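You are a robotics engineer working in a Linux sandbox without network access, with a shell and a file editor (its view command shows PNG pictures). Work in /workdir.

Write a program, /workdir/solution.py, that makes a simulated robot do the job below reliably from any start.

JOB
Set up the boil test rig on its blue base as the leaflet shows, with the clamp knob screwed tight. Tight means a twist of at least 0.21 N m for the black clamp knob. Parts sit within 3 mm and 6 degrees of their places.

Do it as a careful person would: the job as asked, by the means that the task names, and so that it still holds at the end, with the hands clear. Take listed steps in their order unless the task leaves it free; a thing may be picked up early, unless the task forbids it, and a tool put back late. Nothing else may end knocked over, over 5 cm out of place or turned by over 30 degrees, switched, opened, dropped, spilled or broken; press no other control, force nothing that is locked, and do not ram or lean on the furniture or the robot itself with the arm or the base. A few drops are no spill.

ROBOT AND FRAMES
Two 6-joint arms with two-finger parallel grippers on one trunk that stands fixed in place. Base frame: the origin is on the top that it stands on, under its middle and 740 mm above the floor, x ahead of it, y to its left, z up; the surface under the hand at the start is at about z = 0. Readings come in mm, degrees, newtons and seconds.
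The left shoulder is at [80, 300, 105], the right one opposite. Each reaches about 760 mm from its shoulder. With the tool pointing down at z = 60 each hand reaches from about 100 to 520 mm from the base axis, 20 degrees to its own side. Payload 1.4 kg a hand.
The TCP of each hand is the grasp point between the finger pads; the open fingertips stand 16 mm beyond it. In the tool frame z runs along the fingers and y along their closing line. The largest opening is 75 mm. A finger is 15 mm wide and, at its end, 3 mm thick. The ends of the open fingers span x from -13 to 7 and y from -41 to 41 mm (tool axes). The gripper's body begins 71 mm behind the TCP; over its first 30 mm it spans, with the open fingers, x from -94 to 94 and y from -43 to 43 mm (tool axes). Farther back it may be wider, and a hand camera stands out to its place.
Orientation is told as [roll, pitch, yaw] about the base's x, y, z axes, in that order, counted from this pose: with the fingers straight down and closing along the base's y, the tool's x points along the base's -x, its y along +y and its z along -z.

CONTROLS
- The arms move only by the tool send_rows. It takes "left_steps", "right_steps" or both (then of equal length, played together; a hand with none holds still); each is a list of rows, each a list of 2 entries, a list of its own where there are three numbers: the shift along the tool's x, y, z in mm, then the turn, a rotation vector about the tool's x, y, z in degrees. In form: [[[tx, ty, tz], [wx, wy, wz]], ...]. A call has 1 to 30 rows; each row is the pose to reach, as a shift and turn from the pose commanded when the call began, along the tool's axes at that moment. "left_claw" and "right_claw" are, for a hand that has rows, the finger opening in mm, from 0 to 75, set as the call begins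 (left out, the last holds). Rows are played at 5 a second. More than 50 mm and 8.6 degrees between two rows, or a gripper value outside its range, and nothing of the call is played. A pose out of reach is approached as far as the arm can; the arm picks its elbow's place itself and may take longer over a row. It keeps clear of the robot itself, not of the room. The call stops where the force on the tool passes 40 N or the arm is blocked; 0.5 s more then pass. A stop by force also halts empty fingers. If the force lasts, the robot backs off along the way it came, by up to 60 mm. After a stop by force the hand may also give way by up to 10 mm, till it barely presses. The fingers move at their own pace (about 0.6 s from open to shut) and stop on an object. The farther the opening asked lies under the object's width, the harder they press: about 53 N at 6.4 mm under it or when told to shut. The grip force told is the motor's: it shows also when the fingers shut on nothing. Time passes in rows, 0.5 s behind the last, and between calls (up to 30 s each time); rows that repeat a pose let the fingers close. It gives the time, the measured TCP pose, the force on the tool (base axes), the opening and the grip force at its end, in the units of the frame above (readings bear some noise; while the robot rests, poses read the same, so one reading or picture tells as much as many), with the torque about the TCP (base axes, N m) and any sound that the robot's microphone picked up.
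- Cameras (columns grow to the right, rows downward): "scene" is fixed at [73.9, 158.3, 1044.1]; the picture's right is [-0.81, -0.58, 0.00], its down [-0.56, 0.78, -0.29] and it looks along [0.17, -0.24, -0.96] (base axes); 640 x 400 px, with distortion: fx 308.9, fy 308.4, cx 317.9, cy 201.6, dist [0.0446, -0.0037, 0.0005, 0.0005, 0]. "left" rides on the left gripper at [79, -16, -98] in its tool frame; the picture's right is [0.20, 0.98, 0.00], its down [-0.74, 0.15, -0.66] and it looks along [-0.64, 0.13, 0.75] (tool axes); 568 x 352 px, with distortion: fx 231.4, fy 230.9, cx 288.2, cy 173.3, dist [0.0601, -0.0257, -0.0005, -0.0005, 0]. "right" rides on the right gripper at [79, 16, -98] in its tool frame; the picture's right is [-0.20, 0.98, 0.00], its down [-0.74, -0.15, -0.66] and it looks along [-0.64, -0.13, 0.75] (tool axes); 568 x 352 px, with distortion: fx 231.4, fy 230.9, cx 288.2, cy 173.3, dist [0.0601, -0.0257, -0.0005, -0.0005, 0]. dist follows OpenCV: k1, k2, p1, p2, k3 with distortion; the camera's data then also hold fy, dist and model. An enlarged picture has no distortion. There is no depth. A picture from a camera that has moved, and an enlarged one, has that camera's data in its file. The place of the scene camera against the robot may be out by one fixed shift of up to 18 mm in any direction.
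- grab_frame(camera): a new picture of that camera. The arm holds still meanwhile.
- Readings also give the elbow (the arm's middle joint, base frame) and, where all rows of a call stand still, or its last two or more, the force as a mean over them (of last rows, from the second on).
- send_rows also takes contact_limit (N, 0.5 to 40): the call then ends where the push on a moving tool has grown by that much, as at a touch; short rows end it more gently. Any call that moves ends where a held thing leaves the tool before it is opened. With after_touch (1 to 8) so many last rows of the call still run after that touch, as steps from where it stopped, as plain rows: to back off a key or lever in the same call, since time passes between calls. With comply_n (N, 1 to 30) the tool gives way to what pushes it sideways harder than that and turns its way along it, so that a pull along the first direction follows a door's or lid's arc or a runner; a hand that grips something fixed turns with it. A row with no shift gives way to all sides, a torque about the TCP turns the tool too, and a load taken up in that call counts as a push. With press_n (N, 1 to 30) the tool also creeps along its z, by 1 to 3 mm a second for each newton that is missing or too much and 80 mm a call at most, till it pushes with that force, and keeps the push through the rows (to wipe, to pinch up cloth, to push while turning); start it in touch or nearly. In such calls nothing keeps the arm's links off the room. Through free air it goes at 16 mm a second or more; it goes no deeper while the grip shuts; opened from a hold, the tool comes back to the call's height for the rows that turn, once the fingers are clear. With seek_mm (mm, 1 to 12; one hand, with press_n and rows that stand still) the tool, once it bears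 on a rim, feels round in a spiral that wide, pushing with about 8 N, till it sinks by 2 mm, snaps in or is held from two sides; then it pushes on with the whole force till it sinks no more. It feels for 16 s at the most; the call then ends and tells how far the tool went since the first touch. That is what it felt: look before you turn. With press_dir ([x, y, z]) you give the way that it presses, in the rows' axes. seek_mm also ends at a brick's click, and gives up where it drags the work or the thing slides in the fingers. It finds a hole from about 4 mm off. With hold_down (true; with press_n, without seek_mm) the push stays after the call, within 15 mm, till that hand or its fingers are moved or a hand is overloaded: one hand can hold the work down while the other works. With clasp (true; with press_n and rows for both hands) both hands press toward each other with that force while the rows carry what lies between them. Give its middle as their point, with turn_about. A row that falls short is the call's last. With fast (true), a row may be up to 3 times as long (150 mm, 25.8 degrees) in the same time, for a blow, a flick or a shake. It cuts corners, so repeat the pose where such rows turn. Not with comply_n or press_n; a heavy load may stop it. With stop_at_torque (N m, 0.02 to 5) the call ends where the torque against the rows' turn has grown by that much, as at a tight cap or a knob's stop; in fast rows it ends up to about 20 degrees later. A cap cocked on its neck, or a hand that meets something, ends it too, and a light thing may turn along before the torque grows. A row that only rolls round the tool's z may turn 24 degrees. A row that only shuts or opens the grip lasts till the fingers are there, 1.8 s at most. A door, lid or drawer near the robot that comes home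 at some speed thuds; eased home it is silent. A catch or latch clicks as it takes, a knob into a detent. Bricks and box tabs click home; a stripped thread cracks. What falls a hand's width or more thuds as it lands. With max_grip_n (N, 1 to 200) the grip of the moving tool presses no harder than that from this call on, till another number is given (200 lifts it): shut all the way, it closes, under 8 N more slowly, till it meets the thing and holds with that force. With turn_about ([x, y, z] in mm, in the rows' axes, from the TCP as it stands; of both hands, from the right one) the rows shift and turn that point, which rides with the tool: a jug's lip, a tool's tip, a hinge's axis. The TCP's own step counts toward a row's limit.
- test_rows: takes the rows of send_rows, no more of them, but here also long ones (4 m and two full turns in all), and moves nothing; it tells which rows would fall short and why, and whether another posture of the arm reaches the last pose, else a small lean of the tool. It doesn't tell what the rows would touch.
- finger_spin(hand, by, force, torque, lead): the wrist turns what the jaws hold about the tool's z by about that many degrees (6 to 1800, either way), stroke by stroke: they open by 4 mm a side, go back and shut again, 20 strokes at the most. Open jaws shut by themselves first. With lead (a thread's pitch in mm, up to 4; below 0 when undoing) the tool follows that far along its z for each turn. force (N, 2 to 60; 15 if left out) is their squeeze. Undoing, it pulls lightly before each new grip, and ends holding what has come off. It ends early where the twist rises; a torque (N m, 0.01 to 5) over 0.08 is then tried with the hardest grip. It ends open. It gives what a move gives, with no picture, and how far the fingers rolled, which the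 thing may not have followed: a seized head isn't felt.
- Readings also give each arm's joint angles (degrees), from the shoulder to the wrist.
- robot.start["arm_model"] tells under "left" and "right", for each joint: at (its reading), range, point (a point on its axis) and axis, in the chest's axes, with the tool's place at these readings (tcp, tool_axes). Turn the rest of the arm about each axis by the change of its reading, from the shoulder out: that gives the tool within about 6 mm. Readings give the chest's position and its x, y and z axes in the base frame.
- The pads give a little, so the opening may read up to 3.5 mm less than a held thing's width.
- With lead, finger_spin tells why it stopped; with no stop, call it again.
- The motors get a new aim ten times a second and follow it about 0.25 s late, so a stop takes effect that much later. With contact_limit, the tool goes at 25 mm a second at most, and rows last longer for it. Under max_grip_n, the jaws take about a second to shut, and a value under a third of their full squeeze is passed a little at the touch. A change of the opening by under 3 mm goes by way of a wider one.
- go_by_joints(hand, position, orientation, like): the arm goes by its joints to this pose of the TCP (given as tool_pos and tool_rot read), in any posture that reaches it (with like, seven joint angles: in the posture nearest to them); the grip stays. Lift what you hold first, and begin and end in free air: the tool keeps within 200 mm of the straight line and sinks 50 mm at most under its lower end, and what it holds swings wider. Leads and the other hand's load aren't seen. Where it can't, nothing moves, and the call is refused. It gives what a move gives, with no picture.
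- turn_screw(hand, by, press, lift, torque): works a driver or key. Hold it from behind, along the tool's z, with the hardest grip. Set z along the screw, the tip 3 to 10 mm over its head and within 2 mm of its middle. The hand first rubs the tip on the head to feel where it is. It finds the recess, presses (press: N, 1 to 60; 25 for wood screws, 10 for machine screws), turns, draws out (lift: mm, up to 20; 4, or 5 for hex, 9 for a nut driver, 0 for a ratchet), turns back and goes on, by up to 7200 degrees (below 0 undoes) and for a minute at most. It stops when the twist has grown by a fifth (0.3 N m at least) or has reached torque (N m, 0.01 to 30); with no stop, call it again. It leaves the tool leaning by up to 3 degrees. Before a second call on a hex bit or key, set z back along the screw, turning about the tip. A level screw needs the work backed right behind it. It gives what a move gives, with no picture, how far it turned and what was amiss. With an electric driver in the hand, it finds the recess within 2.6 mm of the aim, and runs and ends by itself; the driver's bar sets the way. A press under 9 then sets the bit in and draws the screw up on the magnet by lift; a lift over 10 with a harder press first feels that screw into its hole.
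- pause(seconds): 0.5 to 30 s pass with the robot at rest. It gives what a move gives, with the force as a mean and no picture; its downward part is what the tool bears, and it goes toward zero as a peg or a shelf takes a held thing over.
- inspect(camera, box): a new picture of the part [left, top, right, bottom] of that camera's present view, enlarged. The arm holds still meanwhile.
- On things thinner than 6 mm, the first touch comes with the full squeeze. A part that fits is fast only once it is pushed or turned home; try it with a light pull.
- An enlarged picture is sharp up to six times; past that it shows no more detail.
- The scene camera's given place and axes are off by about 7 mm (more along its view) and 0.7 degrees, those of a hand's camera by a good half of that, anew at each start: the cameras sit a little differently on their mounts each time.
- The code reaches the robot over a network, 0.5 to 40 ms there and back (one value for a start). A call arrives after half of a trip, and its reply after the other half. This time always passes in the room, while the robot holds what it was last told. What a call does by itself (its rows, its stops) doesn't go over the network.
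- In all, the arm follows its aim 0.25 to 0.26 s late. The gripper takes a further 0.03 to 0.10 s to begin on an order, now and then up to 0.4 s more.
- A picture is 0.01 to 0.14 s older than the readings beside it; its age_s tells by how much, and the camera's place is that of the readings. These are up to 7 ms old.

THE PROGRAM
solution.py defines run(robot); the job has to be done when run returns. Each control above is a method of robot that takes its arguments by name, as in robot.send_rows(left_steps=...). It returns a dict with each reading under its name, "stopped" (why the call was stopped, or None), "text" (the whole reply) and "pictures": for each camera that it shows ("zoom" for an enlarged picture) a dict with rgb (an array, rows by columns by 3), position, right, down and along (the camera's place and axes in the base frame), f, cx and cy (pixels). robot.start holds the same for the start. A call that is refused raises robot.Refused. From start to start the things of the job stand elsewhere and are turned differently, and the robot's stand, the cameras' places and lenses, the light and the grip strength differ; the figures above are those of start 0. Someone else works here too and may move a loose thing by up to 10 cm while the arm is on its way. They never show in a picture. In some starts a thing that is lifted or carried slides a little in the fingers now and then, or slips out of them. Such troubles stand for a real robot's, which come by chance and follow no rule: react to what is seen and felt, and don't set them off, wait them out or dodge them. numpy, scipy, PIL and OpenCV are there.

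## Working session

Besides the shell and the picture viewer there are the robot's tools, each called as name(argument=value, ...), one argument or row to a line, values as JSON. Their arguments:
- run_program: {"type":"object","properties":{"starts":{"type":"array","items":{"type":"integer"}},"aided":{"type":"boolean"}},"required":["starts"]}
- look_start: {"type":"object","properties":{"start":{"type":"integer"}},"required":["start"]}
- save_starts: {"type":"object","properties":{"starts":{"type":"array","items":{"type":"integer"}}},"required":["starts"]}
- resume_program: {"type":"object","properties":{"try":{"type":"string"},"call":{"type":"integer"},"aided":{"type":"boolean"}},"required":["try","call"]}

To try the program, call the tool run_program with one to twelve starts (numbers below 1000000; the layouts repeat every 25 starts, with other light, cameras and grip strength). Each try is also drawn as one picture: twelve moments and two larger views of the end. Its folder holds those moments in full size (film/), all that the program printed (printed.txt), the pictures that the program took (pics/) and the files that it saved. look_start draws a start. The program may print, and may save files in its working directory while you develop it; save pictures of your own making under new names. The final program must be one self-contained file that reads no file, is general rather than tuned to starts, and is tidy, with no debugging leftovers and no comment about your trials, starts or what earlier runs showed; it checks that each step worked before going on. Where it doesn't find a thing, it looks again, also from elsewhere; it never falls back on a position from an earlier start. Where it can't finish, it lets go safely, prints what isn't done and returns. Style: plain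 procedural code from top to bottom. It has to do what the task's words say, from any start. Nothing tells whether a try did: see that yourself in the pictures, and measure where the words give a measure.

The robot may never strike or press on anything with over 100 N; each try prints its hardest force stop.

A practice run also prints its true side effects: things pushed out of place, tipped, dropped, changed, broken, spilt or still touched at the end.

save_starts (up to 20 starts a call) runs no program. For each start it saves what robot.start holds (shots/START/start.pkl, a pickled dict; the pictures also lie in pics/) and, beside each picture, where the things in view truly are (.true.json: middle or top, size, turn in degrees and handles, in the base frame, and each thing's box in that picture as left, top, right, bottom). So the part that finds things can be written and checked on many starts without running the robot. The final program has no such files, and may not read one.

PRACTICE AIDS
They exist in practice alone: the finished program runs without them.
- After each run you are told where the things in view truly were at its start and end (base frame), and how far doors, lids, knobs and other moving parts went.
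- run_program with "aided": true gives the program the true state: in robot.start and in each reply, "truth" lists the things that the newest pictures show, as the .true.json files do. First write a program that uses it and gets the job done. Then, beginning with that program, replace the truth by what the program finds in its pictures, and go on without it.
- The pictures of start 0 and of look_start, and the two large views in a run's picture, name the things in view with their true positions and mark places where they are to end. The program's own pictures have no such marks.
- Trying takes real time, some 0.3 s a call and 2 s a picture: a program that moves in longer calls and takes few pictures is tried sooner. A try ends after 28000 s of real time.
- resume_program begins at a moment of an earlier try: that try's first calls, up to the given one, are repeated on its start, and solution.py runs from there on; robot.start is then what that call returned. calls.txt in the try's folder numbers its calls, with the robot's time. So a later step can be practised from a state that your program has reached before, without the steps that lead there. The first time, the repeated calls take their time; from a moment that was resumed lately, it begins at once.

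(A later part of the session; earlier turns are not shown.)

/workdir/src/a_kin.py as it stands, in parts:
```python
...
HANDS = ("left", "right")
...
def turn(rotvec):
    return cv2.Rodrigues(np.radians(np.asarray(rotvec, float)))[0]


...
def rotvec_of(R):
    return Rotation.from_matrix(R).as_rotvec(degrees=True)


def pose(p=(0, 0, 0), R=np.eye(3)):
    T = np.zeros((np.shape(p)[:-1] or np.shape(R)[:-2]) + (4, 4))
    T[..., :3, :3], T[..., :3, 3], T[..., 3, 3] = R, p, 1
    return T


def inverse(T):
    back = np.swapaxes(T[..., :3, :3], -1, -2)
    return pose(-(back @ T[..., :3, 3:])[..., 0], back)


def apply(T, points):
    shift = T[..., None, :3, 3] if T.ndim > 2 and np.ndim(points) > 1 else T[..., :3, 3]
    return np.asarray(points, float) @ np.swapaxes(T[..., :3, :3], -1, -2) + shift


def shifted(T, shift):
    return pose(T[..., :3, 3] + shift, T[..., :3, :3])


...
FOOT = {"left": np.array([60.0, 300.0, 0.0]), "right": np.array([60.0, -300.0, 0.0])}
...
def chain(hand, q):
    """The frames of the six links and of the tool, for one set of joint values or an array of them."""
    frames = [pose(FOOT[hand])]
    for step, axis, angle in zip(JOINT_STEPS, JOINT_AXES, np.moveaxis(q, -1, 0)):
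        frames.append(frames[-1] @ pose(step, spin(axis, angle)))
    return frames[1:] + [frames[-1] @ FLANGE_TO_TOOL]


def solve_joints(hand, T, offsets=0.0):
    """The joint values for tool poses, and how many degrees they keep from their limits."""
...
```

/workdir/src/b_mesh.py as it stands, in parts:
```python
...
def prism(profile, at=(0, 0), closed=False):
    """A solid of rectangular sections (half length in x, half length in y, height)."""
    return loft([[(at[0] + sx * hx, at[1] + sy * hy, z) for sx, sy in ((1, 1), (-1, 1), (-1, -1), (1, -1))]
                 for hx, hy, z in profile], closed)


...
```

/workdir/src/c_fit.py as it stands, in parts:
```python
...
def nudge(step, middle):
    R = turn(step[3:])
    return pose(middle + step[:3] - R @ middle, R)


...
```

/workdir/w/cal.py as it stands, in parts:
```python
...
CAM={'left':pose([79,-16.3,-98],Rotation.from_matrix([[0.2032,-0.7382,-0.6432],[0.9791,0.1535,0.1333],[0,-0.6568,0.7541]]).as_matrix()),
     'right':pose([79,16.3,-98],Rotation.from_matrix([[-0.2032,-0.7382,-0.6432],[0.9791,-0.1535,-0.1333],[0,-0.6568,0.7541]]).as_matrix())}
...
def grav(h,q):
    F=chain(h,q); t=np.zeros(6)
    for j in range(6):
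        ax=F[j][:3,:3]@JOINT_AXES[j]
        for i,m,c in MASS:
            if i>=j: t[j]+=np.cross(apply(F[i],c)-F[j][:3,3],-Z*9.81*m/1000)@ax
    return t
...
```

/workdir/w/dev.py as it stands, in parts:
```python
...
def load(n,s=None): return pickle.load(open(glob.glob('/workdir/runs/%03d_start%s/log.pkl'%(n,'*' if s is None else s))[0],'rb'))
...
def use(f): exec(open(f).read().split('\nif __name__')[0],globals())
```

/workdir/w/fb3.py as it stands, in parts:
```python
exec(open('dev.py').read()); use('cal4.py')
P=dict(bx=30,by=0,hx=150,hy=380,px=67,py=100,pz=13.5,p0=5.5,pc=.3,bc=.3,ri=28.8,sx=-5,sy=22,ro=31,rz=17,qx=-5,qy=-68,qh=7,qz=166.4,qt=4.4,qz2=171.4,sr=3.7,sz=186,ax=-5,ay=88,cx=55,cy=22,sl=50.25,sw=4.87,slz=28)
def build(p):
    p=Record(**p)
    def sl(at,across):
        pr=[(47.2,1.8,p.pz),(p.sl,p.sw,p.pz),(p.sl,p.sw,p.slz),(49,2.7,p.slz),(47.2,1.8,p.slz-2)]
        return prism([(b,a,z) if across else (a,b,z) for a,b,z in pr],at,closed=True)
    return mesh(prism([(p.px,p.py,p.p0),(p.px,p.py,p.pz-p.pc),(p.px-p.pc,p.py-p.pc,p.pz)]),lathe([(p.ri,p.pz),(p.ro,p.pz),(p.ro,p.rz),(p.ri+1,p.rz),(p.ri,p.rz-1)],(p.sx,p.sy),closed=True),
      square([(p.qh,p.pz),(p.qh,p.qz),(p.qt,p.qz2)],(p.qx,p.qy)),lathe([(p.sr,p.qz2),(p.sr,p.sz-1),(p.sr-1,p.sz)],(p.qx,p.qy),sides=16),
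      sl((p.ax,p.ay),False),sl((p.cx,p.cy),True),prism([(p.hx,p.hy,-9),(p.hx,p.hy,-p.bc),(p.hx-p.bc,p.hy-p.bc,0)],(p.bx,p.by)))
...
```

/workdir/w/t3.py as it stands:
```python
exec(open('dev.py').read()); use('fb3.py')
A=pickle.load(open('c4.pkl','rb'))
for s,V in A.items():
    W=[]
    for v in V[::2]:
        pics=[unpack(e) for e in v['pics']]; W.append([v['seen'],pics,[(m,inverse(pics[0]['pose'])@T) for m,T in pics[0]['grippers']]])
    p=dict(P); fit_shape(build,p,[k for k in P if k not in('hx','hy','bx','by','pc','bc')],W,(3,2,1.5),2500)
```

View /workdir/w/a.png

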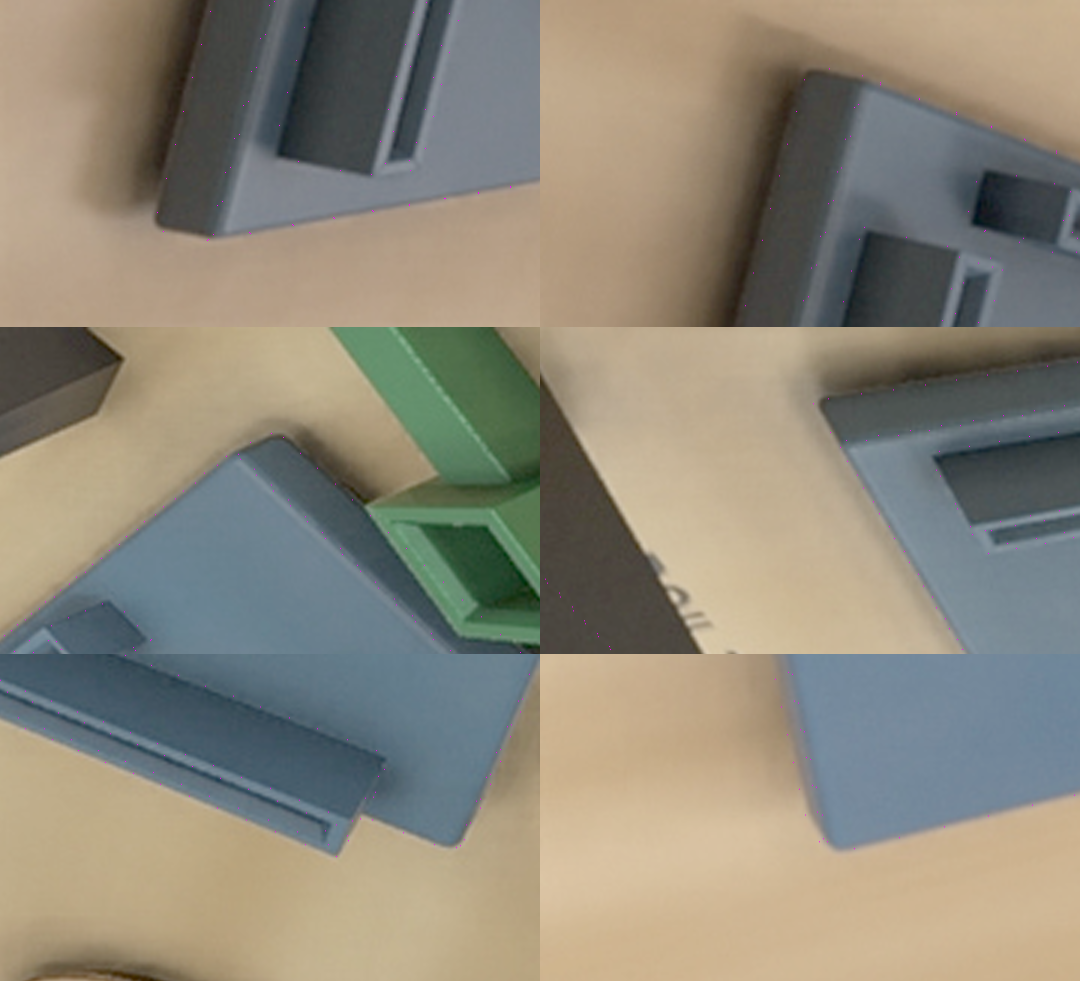

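```bash
cd /workdir/w && python - <<'E'
s=open('fb3.py').read()
s=s.replace("pz=13.5,p0=5.5,pc=.3,","pz=14,p0=4,pc=1.5,").replace("ro=31,rz=17","ro=31.5,rz=18")
s=s.replace("prism([(p.px,p.py,p.p0),(p.px,p.py,p.pz-p.pc),(p.px-p.pc,p.py-p.pc,p.pz)])","prism([(p.px-d*p.pc,p.py-d*p.pc,z) for d,z in ((1,p.p0),(.3,p.p0+.3*p.pc),(0,p.p0+p.pc),(0,p.pz-p.pc),(.3,p.pz-.3*p.pc),(1,p.pz))])")
open('fb3.py','w').write(s)
E
python fb3.py >/dev/null; sed -i "s/'by','pc','bc')/'by','px','py','bc')/" t3.py; python t3.py; cat > t5.py <<'E'
exec(open('dev.py').read()); use('cal4.py')
A=pickle.load(open('c4.pkl','rb')); TR={2:80,9:180,12:-120,16:-20}
G=dict(off=[2.5]*6,cam=[4]*3+[.45]*3,sag=[0,0,0,1,1,0],foot=[1.2]*3,tilt=[1]*2,sag2=[0,.2,.2,0,0,3],lash=[0,1,1,1,1,1],gain=[.02]*6,len=[2]*3,dir=[.3]*6,sin=[.5]*6,cos=[.5]*6,sin2=[.3]*6,cos2=[.3]*6,scale=[.01])
D={}
for s,V in A.items():
    for h in HANDS:
        W=[v for v in V if v['hand']==h and v['share']>.6]
        if len(W)>15: D[s,h]=[np.array(c) for c in zip(*[(v['qr'],v['seen'],np.linalg.cholesky(np.linalg.inv(np.linalg.inv(v['told'])+np.diag([.3]*3+[.06]*3)**2)).T,grav(h,v['qr']),np.sign(v['qr']-v['before'])) for v in W])]
def run(use,show=False):
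  out=[]
  for (s,h),(q,seen,W,g,dr) in D.items():
    ix={}; i=0
    for k in use: ix[k]=slice(i,i+len(G[k])); i+=len(G[k])
    sd=np.concatenate([np.array(G[k],float) for k in use]); B=pose([314,TR[s],9]); r=np.radians(q)
    def f(y,raw=False):
        e=y*sd; E={k:e[ix[k]] if k in ix else np.zeros(len(G[k])) for k in G}
        qq=q+E['off']+(E['sag']+E['sag2'])*g+E['lash']*np.tanh(g/.03)+E['gain']*q+E['dir']*dr+E['sin']*np.sin(r)+E['cos']*np.cos(r)+E['sin2']*np.sin(2*r)+E['cos2']*np.cos(2*r)
        F=chain(h,qq); C=F[-1]@CAM[h]@nudge(E['cam'],0*X)
        C=shifted(C,F[1][:,:3,2]*E['len'][0]+F[2][:,:3,0]*E['len'][1]+F[3][:,:3,0]*E['len'][2])
        C=nudge(np.r_[E['foot'],E['tilt'],0],FOOT[h])@C
        off=inverse(C@shifted(seen,seen[:,:3,3]*E['scale']))@B; m=np.hstack([apply(off,[30,0,88])-[30,0,88],rotvec_of(off[:,:3,:3])])
        return m if raw else np.r_[(W@m[...,None]).ravel(),y]
    x=np.zeros(len(sd))
    for it in range(4):
        res=f(x); J=np.column_stack([f(x+.01*d)-res for d in np.eye(len(x))])/.01; x-=np.linalg.lstsq(J,res,rcond=None)[0]
    out.append((f(x)**2).sum())
    if show: print(s,h,len(q),'rms',np.sqrt((f(x,True)**2).mean(0)),'\n   ',*[k+str((x*sd)[ix[k]]) for k in use])
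  print(use[4:],np.round(out))
b=['off','cam','sag','foot']
if __name__=='__main__':
    run(b,True)
    for k in list(G)[4:]: run(b+[k])
    run(b+['sin','cos'],True)
E
python t5.py
```

```text
pz=13.69(0.05) p0=4.87(0.07) pc=1.35(0.05) ri=29.21(0.02) sx=-5.25(0.03) sy=21.83(0.03) ro=30.29(0.02) rz=16.63(0.05) qx=-4.99(0.03) qy=-67.92(0.04) qh=6.93(0.01) qz=166.41(0.13) qt=4.45(0.04) qz2=171.53(0.06) sr=3.72(0.02) sz=186.52(0.06) ax=-4.87(0.06) ay=87.92(0.03) cx=55.09(0.03) cy=22.02(0.06) sl=49.97(0.05) sw=4.85(0.02) slz=27.91(0.05)
pz=13.55(0.06) p0=5.11(0.08) pc=0.86(0.06) ri=29.39(0.02) sx=-5.35(0.03) sy=21.81(0.04) ro=30.45(0.03) rz=16.91(0.06) qx=-5.00(0.03) qy=-67.96(0.04) qh=6.98(0.01) qz=166.15(0.14) qt=4.62(0.05) qz2=171.40(0.07) sr=3.72(0.02) sz=186.05(0.07) ax=-4.87(0.06) ay=88.13(0.04) cx=55.14(0.03) cy=22.17(0.07) sl=50.09(0.05) sw=4.82(0.02) slz=27.97(0.06)
16 left 30 rms [0.9  1.23 1.54 0.26 0.41 0.2 ] 
    off[ 0.04  0.46 -0.3   4.26  0.9   0.81] cam[ 5.29 -1.98 -0.7   0.16  0.41  0.2 ] sag[-0.   -0.    0.   -0.04  0.05 -0.  ] foot[13.75  2.66 -1.93]
16 right 24 rms [2.24 1.67 2.93 0.57 0.76 0.24] 
    off[-0.69  0.32 -0.02  5.47  0.25 -2.81] cam[-3.84 -2.35  0.04 -0.07  0.21  0.19] sag[-0.   -0.    0.    0.09  0.35  0.  ] foot[17.24  3.47  0.  ]
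12 right 30 rms [1.89 0.8  1.27 0.29 1.25 0.34] 
    off[-0.09  0.12  0.54  2.25 -0.11  0.83] cam[ 0.3  -3.01  6.08  0.4  -0.12 -0.09] sag[ 0.   -0.    0.    0.34  0.2   0.  ] foot[11.41  0.07  1.84]
[] [2971. 7961. 7096.]
['tilt'] [1698. 4203. 6613.]
['sag2'] [2386. 7410. 7088.]
['lash'] [2388. 6919. 6921.]
['gain'] [2377. 6904. 7057.]
['len'] [2921. 7823. 7044.]
['dir'] [2442. 7528. 6567.]
['sin'] [2437. 7328. 7046.]
['cos'] [2302. 6291. 6992.]
['sin2'] [2605. 7174. 7045.]
['cos2'] [2307. 6508. 6981.]
['scale'] [2928. 7937. 7075.]
16 left 30 rms [0.96 1.03 1.28 0.19 0.32 0.16] 
    off[-0.3  -0.25  0.05  4.39  0.74  0.79] cam[ 5.14 -2.03 -0.46  0.23  0.4   0.2 ] sag[-0.    0.   -0.   -0.06  0.46 -0.  ] foot[14.39  2.2  -2.89] sin[-0.09  0.47  0.   -0.01  0.3   0.01] cos[ 0.51  0.63 -0.45  0.32  0.19  0.26]
16 right 24 rms [1.88 1.86 2.37 0.5  0.59 0.31] 
    off[-0.21 -2.39  0.3   2.31 -0.6  -2.78] cam[-3.53 -1.81 -0.67 -0.17  0.22  0.18] sag[ 0.   -0.   -0.    0.29  2.21 -0.  ] foot[18.27  4.24  0.14] sin[ 0.18  0.25  0.36  2.42  0.93 -0.05] cos[-0.75  2.74  0.28  1.43  1.11 -0.27]
12 right 30 rms [1.9  0.87 1.18 0.28 1.24 0.35] 
    off[-0.05 -0.35  0.71  1.85 -0.    0.87] cam[ 0.34 -2.89  6.01  0.39 -0.12 -0.08] sag[-0.    0.   -0.    0.43  0.1   0.  ] foot[11.62  0.13  2.54] sin[0.05 0.06 0.02 0.13 0.01 0.06] cos[-0.04  0.45  0.11  0.06 -0.12 -0.25]
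['sin', 'cos'] [2065. 5864. 6956.]
```

```bash
cd /workdir/w && cat > t6.py <<'E'
exec(open('dev.py').read()); use('t5.py')
for (s,h),(q,seen,W,g,dr) in list(D.items())[1:]:
    B=pose([314,TR[s],9]); T=B@inverse(seen)@inverse(CAM[h]); R=chain(h,q)[-1]
    dq=solve_joints(h,T)[0]-q; print(s,h)
    for k in np.argsort(q[:,0]): print(q[k].round().astype(int),(T[k,:3,3]-R[k,:3,3]).round(1),rotvec_of(T[k,:3,:3]@R[k,:3,:3].T).round(1),dq[k].round(1))
E
python t6.py
```

```text
16 right
[-69  -3  38  74 -62  74] [12.6 17.4  3.4] [3.2 0.7 1.3] [ 5.  -2.3  1.7 -2.7 -1.7  7.4]
[-48  -8  16  51 -71 112] [10.6  7.6 -7.9] [ 2.4  2.4 -0.4] [ 2.7 -0.8  2.6 -5.4  1.8  7.5]
[-38 -36  56  32 -60 113] [  9.9  10.6 -11.3] [ 1.6  2.8 -0.1] [ 5.2  0.5  2.1 -5.4  3.7  7.2]
[-30 -46   6  77 -72  64] [ 4.5  2.7 -8.7] [ 2.5  1.  -0.7] [  5.6  -5.2   8.  -13.7   4.5  13.8]
[-27 -24   5  70 -45 102] [  4.5   7.8 -14.3] [0.6 3.7 0.1] [ 3.3  0.6  1.3 -0.   2.8  2.5]
[-22  -4  26  32 -70  98] [ 9.7  4.7 -8.4] [ 0.4  3.1 -0.5] [ 1.6  1.5 -0.2 -1.5  1.9  3.4]
[ -8 -40  -6  58 -63  88] [  8.1   3.6 -18.1] [-0.5  2.5 -0.6] [ 5.2 -1.5  4.8 -2.   5.8  1.3]
[ -6 -19 -13  70 -53  86] [  6.1   3.1 -16.1] [-1.1  3.2 -0.2] [1.7 0.6 1.8 0.5 2.3 0.2]
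[ -5 -37  28  38 -25 -85] [  7.4  -0.  -21.1] [-1.8  4.8  0.7] [ 0.8  3.7 -0.7  2.6  1.2 -2. ]
[ -1 -12  12  61 -23 -65] [  0.4  -3.2 -10.6] [-1.6  4.6  1.5] [-0.   4.1 -2.9  4.1  0.8 -2.2]
[  6   9 -31  72 -45  87] [  3.5   1.2 -13.5] [-2.3  3.1  0.4] [ 0.5  3.  -3.1  4.5  1.6 -1.5]
[  6 -48  39  71  -2  10] [ -4.3  -4.2 -10.4] [-2.2  4.5  1.8] [ 0.1  2.9  0.6  1.2  0.8 -2.2]
[ 16  18  -9  67 -54  49] [ 3.  -3.9 -6.9] [-2.5  2.6  1. ] [-0.3  3.7 -4.7  6.3  1.4 -2.7]
[ 18 -11  18  34 -38  85] [  5.   -3.  -20.1] [-3.5  2.8  0.2] [-0.3  2.9 -1.4  3.8  1.3 -2.7]
[ 25 -48   5  55 -22 101] [  7.2   1.6 -27.9] [-3.8  2.2 -0.3] [ 0.3 -0.5  3.5  1.5  1.2 -2.5]
[ 32  -9 -26  69 -11 103] [  4.2  -1.9 -24.9] [-5.2  2.4  0.4] [-0.   1.7  0.3  3.3  1.5 -2.8]
[ 45 -37  20  63 -28  16] [  9.4 -14.5 -20. ] [-4.8  1.5  1. ] [-5.3  2.6  0.5  4.7 -2.2 -7.3]
[  54  -33   -4   67   16 -100] [ 12.1  -4.1 -18.9] [-7.1  1.8  0.7] [-5.2  1.9  0.5  2.8 -3.3 -5.9]
[ 57 -27  -3  74 -27  36] [ 10.9 -13.9 -21.8] [-5.5  0.4  1.1] [-4.9  1.8  0.8  5.5 -1.9 -7.2]
[ 61 -18 -12  47   5 104] [  9.7   0.4 -33.8] [-7.1 -0.   0.1] [-1.5  1.2  1.6  3.1 -0.3 -3.9]
[ 64 -43  16  56  35 -78] [ 13.4  -6.5 -14.6] [-7.4  0.9  0.6] [-7.4  0.7  1.7  0.4 -5.5 -7.6]
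[ 75 -37  37  73  19 104] [ 11.7 -22.2 -13.9] [-7.  -0.3  1.5] [-5.6  1.   1.3  1.8  0.5 -7.9]
[  85  -38   -3   74   33 -100] [ 13.7  -6.6 -13.3] [-7.2 -2.1  0.7] [-10.1  -0.7   2.1   0.2  -7.  -10.2]
[ 87  11 -18  53  37  83] [ 15.5 -15.2 -28.9] [-8.2 -2.3  0.9] [-1.9  0.4  2.9  1.6  0.3 -5.1]
12 right
[-105  -18   23   76  -55   98] [16.6  4.3 -8.4] [ 3.8 -1.8 -0.5] [ 4.2 -2.2  3.8 -4.4 -0.1  8.4]
[-76 -20  57  52 -70  93] [15.7  5.4 -4.5] [ 4.   0.3 -0.6] [  5.8  -4.4   4.7 -14.5   0.   19.2]
[-69   7  16  78 -70  73] [15.4  6.5 -3.4] [ 3.6  0.7 -0.2] [ 3.3 -1.3  2.6 -6.9 -1.2  9.7]
[ -53  -14   32   14  -68 -110] [ 13.5   4.5 -10.8] [ 3.6  2.  -0.9] [ 3.   1.2  0.8 -3.9  3.   6.5]
[ -44   -4    4   67  -23 -104] [  5.2   9.3 -12.4] [ 2.4  2.4 -1.1] [2.3 1.6 0.2 0.4 1.1 3.4]
[-42 -14  27  70 -63  49] [10.3  8.6 -3.7] [ 2.8  2.2 -0.1] [ 3.3  0.2  1.6 -4.9 -0.2  7.6]
[-35 -43  46  51 -69  66] [11.9  6.7 -5.4] [ 2.6  2.5 -0.2] [  4.9  -0.5   3.3 -10.2   2.6  11.9]
[-32 -34  27  71 -37 -67] [  5.3   8.  -10.1] [ 1.9  2.9 -0.8] [ 3.9  1.4  1.2 -2.3  1.8  5.4]
[-25 -47  10  70 -69  68] [40.1  4.   5.2] [2.1 7.  0.4] [ 14.    6.1  -0.4 -11.1  11.9  14.3]
[-13 -31  63 -10 -56 -98] [ 11.5   6.4 -14. ] [ 1.2  3.7 -0.7] [ 2.8  4.3 -0.9 -2.   3.1  3. ]
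[-13 -10  23  52 -38 -73] [  2.6   7.4 -10.6] [ 0.6  3.6 -0.6] [ 1.9  2.7 -0.9  0.2  1.2  2.8]
[-12 -47   7  59 -55  80] [ 7.8  5.4 -8.9] [ 1.3  2.5 -0.1] [ 7.  -0.7  3.5 -4.   6.4  4.9]
[ -7 -47  62  47 -48 108] [  6.9   5.4 -11.8] [ 0.7  3.  -0.6] [ 2.9  2.8  1.7 -5.1  1.3  5. ]
[ -2  22  10  72 -71 -37] [ 4.8  6.4 -0.8] [-0.4  3.3  0.1] [ 1.2  1.9 -2.1  0.   0.2  3.7]
[  2   2   4  76  -4 -55] [-0.4  0.8 -8.8] [-0.2  3.1 -1. ] [ 0.2  2.6 -0.8  1.2  0.2  1.2]
[  6 -50  10  49 -46  90] [42.7  0.3  0.9] [0.6 7.3 1.5] [-4.3  9.8 -4.2  1.9 -5.9 -0.3]
[  6   9 -30  73 -44  82] [  6.    5.4 -10.4] [-0.   3.4 -0.4] [ 0.8  1.9 -0.4  0.7  0.4  1.7]
[ 10 -23 -18  72   8 -93] [  8.4   0.5 -16.1] [ 0.   2.8 -0.7] [ 0.   1.   1.9 -0.1  0.4  0.8]
[ 10 -39  22  58   6 -79] [  6.1  -0.3 -15.7] [-0.   3.  -0.8] [-0.3  2.3  1.1 -0.4  0.   0.6]
[ 24 -48  53  39  29  87] [  7.8  -4.8 -14.4] [-0.4  2.3  0. ] [-3.7  2.8  1.3 -3.1 -3.  -2.6]
[ 32 -17 -17  70 -30  63] [  5.4   3.3 -14.4] [-1.6  3.1 -0.1] [-0.1  1.4  1.3  0.7 -0.1  0.3]
[ 39 -47  24  68 -29  10] [  3.8  -1.3 -12.1] [-1.9  2.5 -0.6] [-1.8  1.5  1.4  0.7 -0.8 -0.9]
[ 41 -35   4  59   2  84] [37.8 -7.8 -7.3] [-0.7  7.4  1.2] [-15.4   9.   -6.3   4.4 -16.   -5.8]
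[ 42 -30   0  73  51 -71] [10.9 -4.9 -9.8] [-1.5  1.7 -0.7] [-4.6  0.1  2.7 -3.6 -2.9 -4.1]
[ 70  -1  20  74  44 -90] [10.8 -9.2 -7.5] [-2.6  0.2 -0.6] [-2.7  0.5  1.7 -1.7  0.9 -2.9]
[76  1 18 76 46 44] [ 13.6 -10.8  -5.2] [-2.2  0.5 -1. ] [-3.5  0.1  1.5 -2.   0.3 -3.7]
[ 78   8 -24  72  10  82] [  8.9  -6.6 -18.5] [-3.2  1.  -0.4] [-1.8  0.4  2.5  0.3 -0.9 -1.1]
[  85  -37   -2   76   32 -103] [  9.6  -2.3 -13.8] [-2.3  0.1 -0.6] [-6.5 -1.3  3.6 -2.1 -4.6 -4.2]
[  86  -30   57   28   52 -107] [ 15.9  -4.1 -12.3] [-2.8 -0.2 -0.7] [-4.9  0.9  2.4 -5.  -2.2 -5.8]
[ 88 -21   2  66  37 106] [ 13.7  -3.9 -16. ] [-2.9  0.3 -0.2] [-4.1 -0.3  2.5 -1.3 -2.7 -3.4]
```

```bash
cd /workdir/w && python - <<'E'
s=open('t5.py').read()
s=s.replace("foot=[1.2]*3","foot=[15]*3")
s=s.replace("W=[v for v in V if v['hand']==h and v['share']>.6]","W=[v for v in V if v['hand']==h and v['share']>.6 and (pose([314,TR[s],9])@inverse(v['seen'])@inverse(CAM[h]))[0,3]-chain(h,v['qr'])[-1][0,3]<30]")
s=s.replace("    if show: print(s,h,len(q),","    if show==2: print(np.hstack([q.round(),f(x,True).round(1)]))\n    if show: print(s,h,len(q),")
s=s.replace("run(b+['sin','cos'],True)","run(b+['tilt'],True)")
open('t5.py','w').write(s)
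E
python t5.py
```

```text
16 left 30 rms [0.89 1.21 1.55 0.26 0.41 0.2 ] 
    off[ 0.02  0.45 -0.31  4.28  0.9   0.8 ] cam[ 5.3  -1.91 -0.79  0.16  0.41  0.2 ] sag[ 0.   -0.   -0.   -0.05  0.05  0.  ] foot[13.95  2.64 -2.06]
16 right 24 rms [2.23 1.63 2.96 0.57 0.76 0.24] 
    off[-0.67  0.29  0.02  5.46  0.24 -2.81] cam[-3.85 -2.18 -0.29 -0.08  0.21  0.19] sag[ 0.    0.   -0.    0.09  0.36  0.  ] foot[17.64  3.6  -0.15]
12 right 27 rms [0.83 0.66 1.34 0.26 0.4  0.16] 
    off[-0.15  0.11 -0.12  3.01 -0.08  0.75] cam[-0.23 -3.18  5.75  0.32 -0.07 -0.02] sag[-0.    0.   -0.    0.06  0.04  0.  ] foot[10.93  0.56 -1.35]
[] [2831. 7743. 1997.]
['tilt'] [1490. 3864.  997.]
['sag2'] [2232. 7171. 1684.]
['lash'] [2241. 6703. 1509.]
['gain'] [2215. 6650. 1664.]
['len'] [2779. 7608. 1996.]
['dir'] [2306. 7313. 1530.]
['sin'] [2280. 7080. 1680.]
['cos'] [2149. 6063. 1467.]
['sin2'] [2460. 6958. 1814.]
['cos2'] [2153. 6276. 1516.]
['scale'] [2796. 7733. 1996.]
16 left 30 rms [0.69 0.87 1.42 0.21 0.23 0.14] 
    off[-0.14  0.6  -0.09  4.22  0.94  0.55] cam[ 5.38 -1.77 -0.5   0.23  0.35  0.12] sag[ 0.   -0.    0.   -0.01  0.67  0.  ] foot[16.94  3.32 -3.26] tilt[-0.04 -0.79]
16 right 24 rms [1.23 1.32 2.52 0.41 0.41 0.16] 
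    off[-0.14  0.59  0.99  4.56  0.37 -2.2 ] cam[-3.19 -2.15  0.43 -0.05  0.27  0.25] sag[-0.    0.   -0.    0.43  1.51  0.  ] foot[22.43  1.28 -0.55] tilt[-0.03 -1.58]
12 right 27 rms [0.58 0.71 1.03 0.19 0.21 0.13] 
    off[-0.01  0.36  0.06  2.81 -0.05  0.87] cam[-0.32 -3.36  6.2   0.39  0.    0.05] sag[-0.   -0.   -0.    0.21  0.78  0.  ] foot[12.6   0.02 -2.16] tilt[ 0.01 -0.72]
['tilt'] [1490. 3864.  997.]
```

```bash
cd /workdir/w && cat > t6.py <<'E'
exec(open('dev.py').read()); use('t5.py')
from scipy.optimize import least_squares
for (s,h),(q,seen,W,g,dr) in D.items():
    B=pose([314,TR[s],9]); C=B@inverse(seen); R=chain(h,q)[-1]
    def model(x): return chain(h,q+x[:6]+np.r_[0,x[6:11]]*g)[-1]@CAM[h]@pose(R=turn(x[11:14]))
    def f(x): return np.r_[rotvec_of(C[:,:3,:3]@np.swapaxes(turn(x[14:17])@model(x)[:,:3,:3],1,2)).ravel()/.1,x/np.r_[[3]*6,.2,.2,1,1,1,[.5]*3,[TILT]*3]]
    for TILT in (.001,1):
        r=least_squares(f,np.zeros(17),loss='soft_l1'); print(s,h,TILT,(r.fun[:-17].reshape(-1,3)*.1).std(0),r.x)
E
python t6.py
```

```text
16 left 0.001 [0.26 0.23 0.22] [-0.09  1.03  1.03  1.03  0.66  0.74  0.07  0.15  0.18 -0.02  0.    0.19  0.32  0.3  -0.   -0.   -0.  ]
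16 left 1 [0.13 0.19 0.13] [-0.18  1.16  1.16  1.16  0.87  0.4   0.07  0.15  0.24  0.83  0.    0.26  0.28  0.26 -0.13 -0.75 -0.02]
16 right 0.001 [0.65 0.31 0.33] [-0.88  1.68  1.68  1.68  0.43 -3.15  0.06  0.15 -0.2  -0.57 -0.   -0.2   0.23  0.1   0.   -0.   -0.  ]
16 right 1 [0.37 0.29 0.17] [-0.17  1.63  1.63  1.63  0.31 -2.06  0.04  0.24  0.22  1.25  0.   -0.06  0.33  0.19 -0.27 -1.45 -0.02]
12 right 0.001 [0.3  0.16 0.19] [-0.19  0.4   0.4   0.4   0.03  0.61  0.07  0.26  0.31 -0.37 -0.    0.3  -0.06 -0.03  0.   -0.   -0.  ]
12 right 1 [0.15 0.12 0.12] [-0.07  0.54  0.54  0.54 -0.06  0.8   0.06  0.25  0.41  0.83 -0.    0.41  0.    0.03  0.02 -0.68 -0.01]
```

```bash
cd /workdir/w && cat > t6.py <<'E'
exec(open('dev.py').read()); use('t5.py')
G['tilt']=[2,2]; b=b+['tilt']
for k in list(G)[5:]: run(b+[k])
del D[16,'left'],D[12,'right']
run(b+['lash','sag2','dir'],2)
print(D[16,'right'][3][:,1:].round(2).T)
E
python t6.py
```

```text
['tilt', 'sag2'] [ 848. 3054.  613.]
['tilt', 'lash'] [1052. 3065.  571.]
['tilt', 'gain'] [ 982. 3151.  679.]
['tilt', 'len'] [1371. 3662.  967.]
['tilt', 'dir'] [1080. 3444.  609.]
['tilt', 'sin'] [ 988. 3260.  706.]
['tilt', 'cos'] [1067. 2937.  599.]
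['tilt', 'sin2'] [1076. 3303.  856.]
['tilt', 'cos2'] [1041. 2986.  599.]
['tilt', 'scale'] [1407. 3862.  996.]
[[ -38.   -36.    56.    32.   -60.   113.     0.3    0.3    0.9   -0.1   -0.2   -0.1]
 [  25.   -48.     5.    55.   -22.   101.    -0.9    1.    -0.2    0.1   -0.2    0.2]
 [  32.    -9.   -26.    69.   -11.   103.     1.4    0.5    0.2   -0.    -0.2   -0. ]
 [ -69.    -3.    38.    74.   -62.    74.    -2.6    1.4   -1.    -0.1    0.2    0.2]
 [ -30.   -46.     6.    77.   -72.    64.     2.1    4.4    8.1    1.4   -0.9   -0.2]
 [  64.   -43.    16.    56.    35.   -78.    -0.7    0.7   -0.5    0.4    0.2   -0. ]
 [  75.   -37.    37.    73.    19.   104.     0.5   -1.1    0.4   -0.2    0.2   -0.3]
 [  87.    11.   -18.    53.    37.    83.    -1.2   -0.4    0.9   -0.1   -0.    -0.3]
 [  57.   -27.    -3.    74.   -27.    36.     1.4   -0.1   -0.6    0.     0.3    0.2]
 [  -5.   -37.    28.    38.   -25.   -85.    -0.2   -0.8   -1.    -0.3   -0.2    0.1]
 [  -1.   -12.    12.    61.   -23.   -65.     1.1   -0.3    0.3   -0.1   -0.1   -0. ]
 [  18.   -11.    18.    34.   -38.    85.     1.4   -0.9    0.8   -0.1   -0.3    0. ]
 [  16.    18.    -9.    67.   -54.    49.     0.5   -0.7    0.7   -0.1    0.1    0.3]
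 [  61.   -18.   -12.    47.     5.   104.    -1.2    0.5   -1.1   -0.     0.2    0. ]
 [ -48.    -8.    16.    51.   -71.   112.     0.3   -0.4    1.     0.1    0.1   -0.3]
 [ -27.   -24.     5.    70.   -45.   102.    -0.8    0.    -1.5   -0.1    0.2   -0. ]
 [ -22.    -4.    26.    32.   -70.    98.     0.8   -1.4   -0.3   -0.2   -0.1   -0. ]
 [  -8.   -40.    -6.    58.   -63.    88.    -1.4   -1.4   -3.8   -0.3   -0.     0.1]
 [  -6.   -19.   -13.    70.   -53.    86.    -0.2   -0.6   -1.6   -0.1   -0.     0. ]
 [   6.     9.   -31.    72.   -45.    87.    -0.6   -0.4   -0.2   -0.2    0.1    0.1]
 [  45.   -37.    20.    63.   -28.    16.     0.1    0.3    0.2    0.3    0.3    0.2]
 [  85.   -38.    -3.    74.    33.  -100.     0.     1.5    1.5    0.6    0.     0.1]
 [  54.   -33.    -4.    67.    16.  -100.     0.8   -1.5   -3.    -0.     0.4   -0.3]
 [   6.   -48.    39.    71.    -2.    10.     0.8    0.5   -2.2   -0.5    0.2   -0.2]]
16 right 24 rms [1.07 1.23 2.14 0.36 0.27 0.17] 
    off[-0.05  0.35 -0.44  4.57  0.38 -2.1 ] cam[-3.03 -1.62  0.21  0.01  0.28  0.26] sag[ 0.   -0.    0.    0.9   1.35 -0.  ] foot[23.55  1.7  -1.6 ] tilt[-0.07 -1.63] lash[ 0.    0.16 -0.08 -0.24  0.12  0.  ] sag2[-0.    0.03  0.26 -0.    0.    0.  ] dir[-0.09  0.07  0.01  0.07  0.03 -0.07]
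['tilt', 'lash', 'sag2', 'dir'] [2641.]
[[ 0.92 -2.12  3.13  3.89 -2.17 -0.73  0.3   7.14  0.86  0.81  3.78  4.41  7.91  2.45  4.48  1.63  5.08 -1.71  1.67  6.1   0.27 -0.99 -0.08 -0.84]
 [ 5.82  4.02  4.45  4.35  3.73  4.91  5.29  5.61  4.59  5.82  5.57  6.04  5.33  4.96  5.58  4.99  5.71  3.58  4.4   4.86  5.24  4.03  4.36  5.29]
 [ 0.92  1.55  1.4  -0.29  1.02  1.37  0.6   1.14  1.19  1.42  0.88  1.21  0.47  1.56  0.73  1.01  0.82  1.26  1.15  1.02  1.17  1.32  1.43  0.87]
 [ 0.42  0.05  0.07  0.52  0.36 -0.17 -0.19 -0.27  0.2   0.12  0.21  0.25  0.48 -0.02  0.5   0.34  0.47  0.12  0.3   0.33  0.2  -0.19 -0.09  0.02]
 [-0.    0.   -0.    0.    0.    0.    0.    0.   -0.   -0.    0.   -0.    0.    0.    0.    0.   -0.    0.    0.    0.   -0.    0.    0.    0.  ]]
```

```bash
cd /workdir/w && python - <<'E'
s=open('t5.py').read()
s=s.replace("and v['share']>.6 and","and v['share']>.6 and (chain(h,v['qr']*[0,1,1,1,1,1])[4][0,3]-FOOT[h][0])>60 and").replace("if len(W)>15","if len(W)>12")
open('t5.py','w').write(s)
E
cat > t6.py <<'E'
exec(open('dev.py').read()); use('t5.py')
G['tilt']=[2,2]; b=b+['tilt']; run(b,True)
for k in list(G)[5:]: run(b+[k])
run(b+['sag2'],True); run(b+['sag2','lash','dir'],True)
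E
python t6.py
```

```text
16 left 30 rms [0.69 0.87 1.42 0.21 0.23 0.14] 
    off[-0.14  0.6  -0.09  4.22  0.94  0.55] cam[ 5.38 -1.77 -0.5   0.23  0.35  0.12] sag[ 0.    0.    0.   -0.01  0.67 -0.  ] foot[16.94  3.32 -3.26] tilt[-0.04 -0.79]
16 right 21 rms [0.95 0.78 1.2  0.31 0.15 0.16] 
    off[-0.04  0.51  0.81  4.8   0.48 -2.09] cam[-3.08 -0.81 -1.28 -0.04  0.23  0.21] sag[-0.   -0.    0.    0.33  1.33  0.  ] foot[23.46  1.93 -2.43] tilt[-0.11 -1.39]
12 right 26 rms [0.57 0.65 0.94 0.19 0.15 0.12] 
    off[-0.    0.35  0.05  2.79 -0.05  0.89] cam[-0.3  -3.3   6.07  0.39 -0.01  0.04] sag[-0.   -0.    0.    0.25  0.74 -0.  ] foot[12.66  0.07 -2.25] tilt[ 0.   -0.69]
['tilt'] [1490. 1206.  815.]
['tilt', 'sag2'] [848. 985. 565.]
['tilt', 'lash'] [1052.  929.  507.]
['tilt', 'gain'] [982. 999. 576.]
['tilt', 'len'] [1371. 1158.  783.]
['tilt', 'dir'] [1080. 1006.  511.]
['tilt', 'sin'] [ 988. 1002.  601.]
['tilt', 'cos'] [1067.  962.  521.]
['tilt', 'sin2'] [1076.  983.  703.]
['tilt', 'cos2'] [1041.  996.  536.]
['tilt', 'scale'] [1407. 1206.  814.]
16 left 30 rms [0.72 0.62 0.86 0.12 0.21 0.13] 
    off[-0.18  0.23 -0.7   4.22  0.91  0.54] cam[ 5.37 -1.55 -0.61  0.27  0.35  0.13] sag[0.   0.   0.   0.12 0.84 0.  ] foot[17.72  2.62 -3.52] tilt[-0.13 -0.8 ] sag2[-0.    0.08  0.13  0.    0.    0.  ]
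16 right 21 rms [0.89 0.74 1.08 0.24 0.18 0.16] 
    off[-0.06  0.38 -0.2   5.01  0.43 -2.1 ] cam[-2.92 -0.81 -1.05 -0.02  0.24  0.22] sag[ 0.   -0.   -0.    0.34  1.51 -0.  ] foot[23.94  2.07 -3.09] tilt[-0.13 -1.47] sag2[-0.    0.04  0.17  0.    0.    0.  ]
12 right 26 rms [0.53 0.61 0.75 0.15 0.12 0.12] 
    off[-0.03  0.16 -0.83  2.79 -0.07  0.88] cam[-0.2  -3.45  6.14  0.4  -0.02  0.03] sag[-0.   -0.   -0.    0.36  0.87  0.  ] foot[12.93  0.2  -2.28] tilt[ 0.   -0.74] sag2[-0.    0.06  0.17  0.    0.    0.  ]
['tilt', 'sag2'] [848. 985. 565.]
16 left 30 rms [0.54 0.52 0.69 0.11 0.16 0.11] 
    off[-0.2   0.23 -0.45  3.54  0.91  0.52] cam[ 5.39 -1.88 -0.18  0.27  0.35  0.13] sag[-0.    0.    0.    0.2   0.54 -0.  ] foot[17.21  3.13 -3.19] tilt[-0.13 -0.79] sag2[0.   0.07 0.09 0.   0.   0.  ] lash[-0.    0.14 -0.08  0.55  0.1   0.  ] dir[-0.1  -0.05  0.01  0.   -0.04 -0.04]
16 right 21 rms [0.69 0.6  1.02 0.19 0.19 0.15] 
    off[-0.1   0.33  0.1   5.04  0.44 -2.19] cam[-2.99 -1.07 -0.63  0.05  0.25  0.23] sag[ 0.   -0.    0.    0.44  0.94  0.  ] foot[23.15  2.16 -2.77] tilt[-0.1  -1.41] sag2[ 0.    0.01  0.09  0.   -0.    0.  ] lash[-0.    0.22  0.02 -0.08  0.21 -0.  ] dir[-0.13  0.04 -0.01 -0.05 -0.07 -0.03]
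12 right 26 rms [0.36 0.49 0.51 0.09 0.07 0.09] 
    off[-0.    0.17 -0.64  2.82 -0.06  0.9 ] cam[-0.25 -3.54  6.25  0.39 -0.01  0.04] sag[ 0.   -0.   -0.    0.26  0.55  0.  ] foot[12.68 -0.11 -2.46] tilt[-0.03 -0.72] sag2[ 0.    0.02  0.14 -0.   -0.    0.  ] lash[-0.    0.17 -0.1   0.07  0.08 -0.  ] dir[-0.08 -0.04 -0.01 -0.04 -0.06 -0.04]
['tilt', 'sag2', 'lash', 'dir'] [549. 693. 267.]
```

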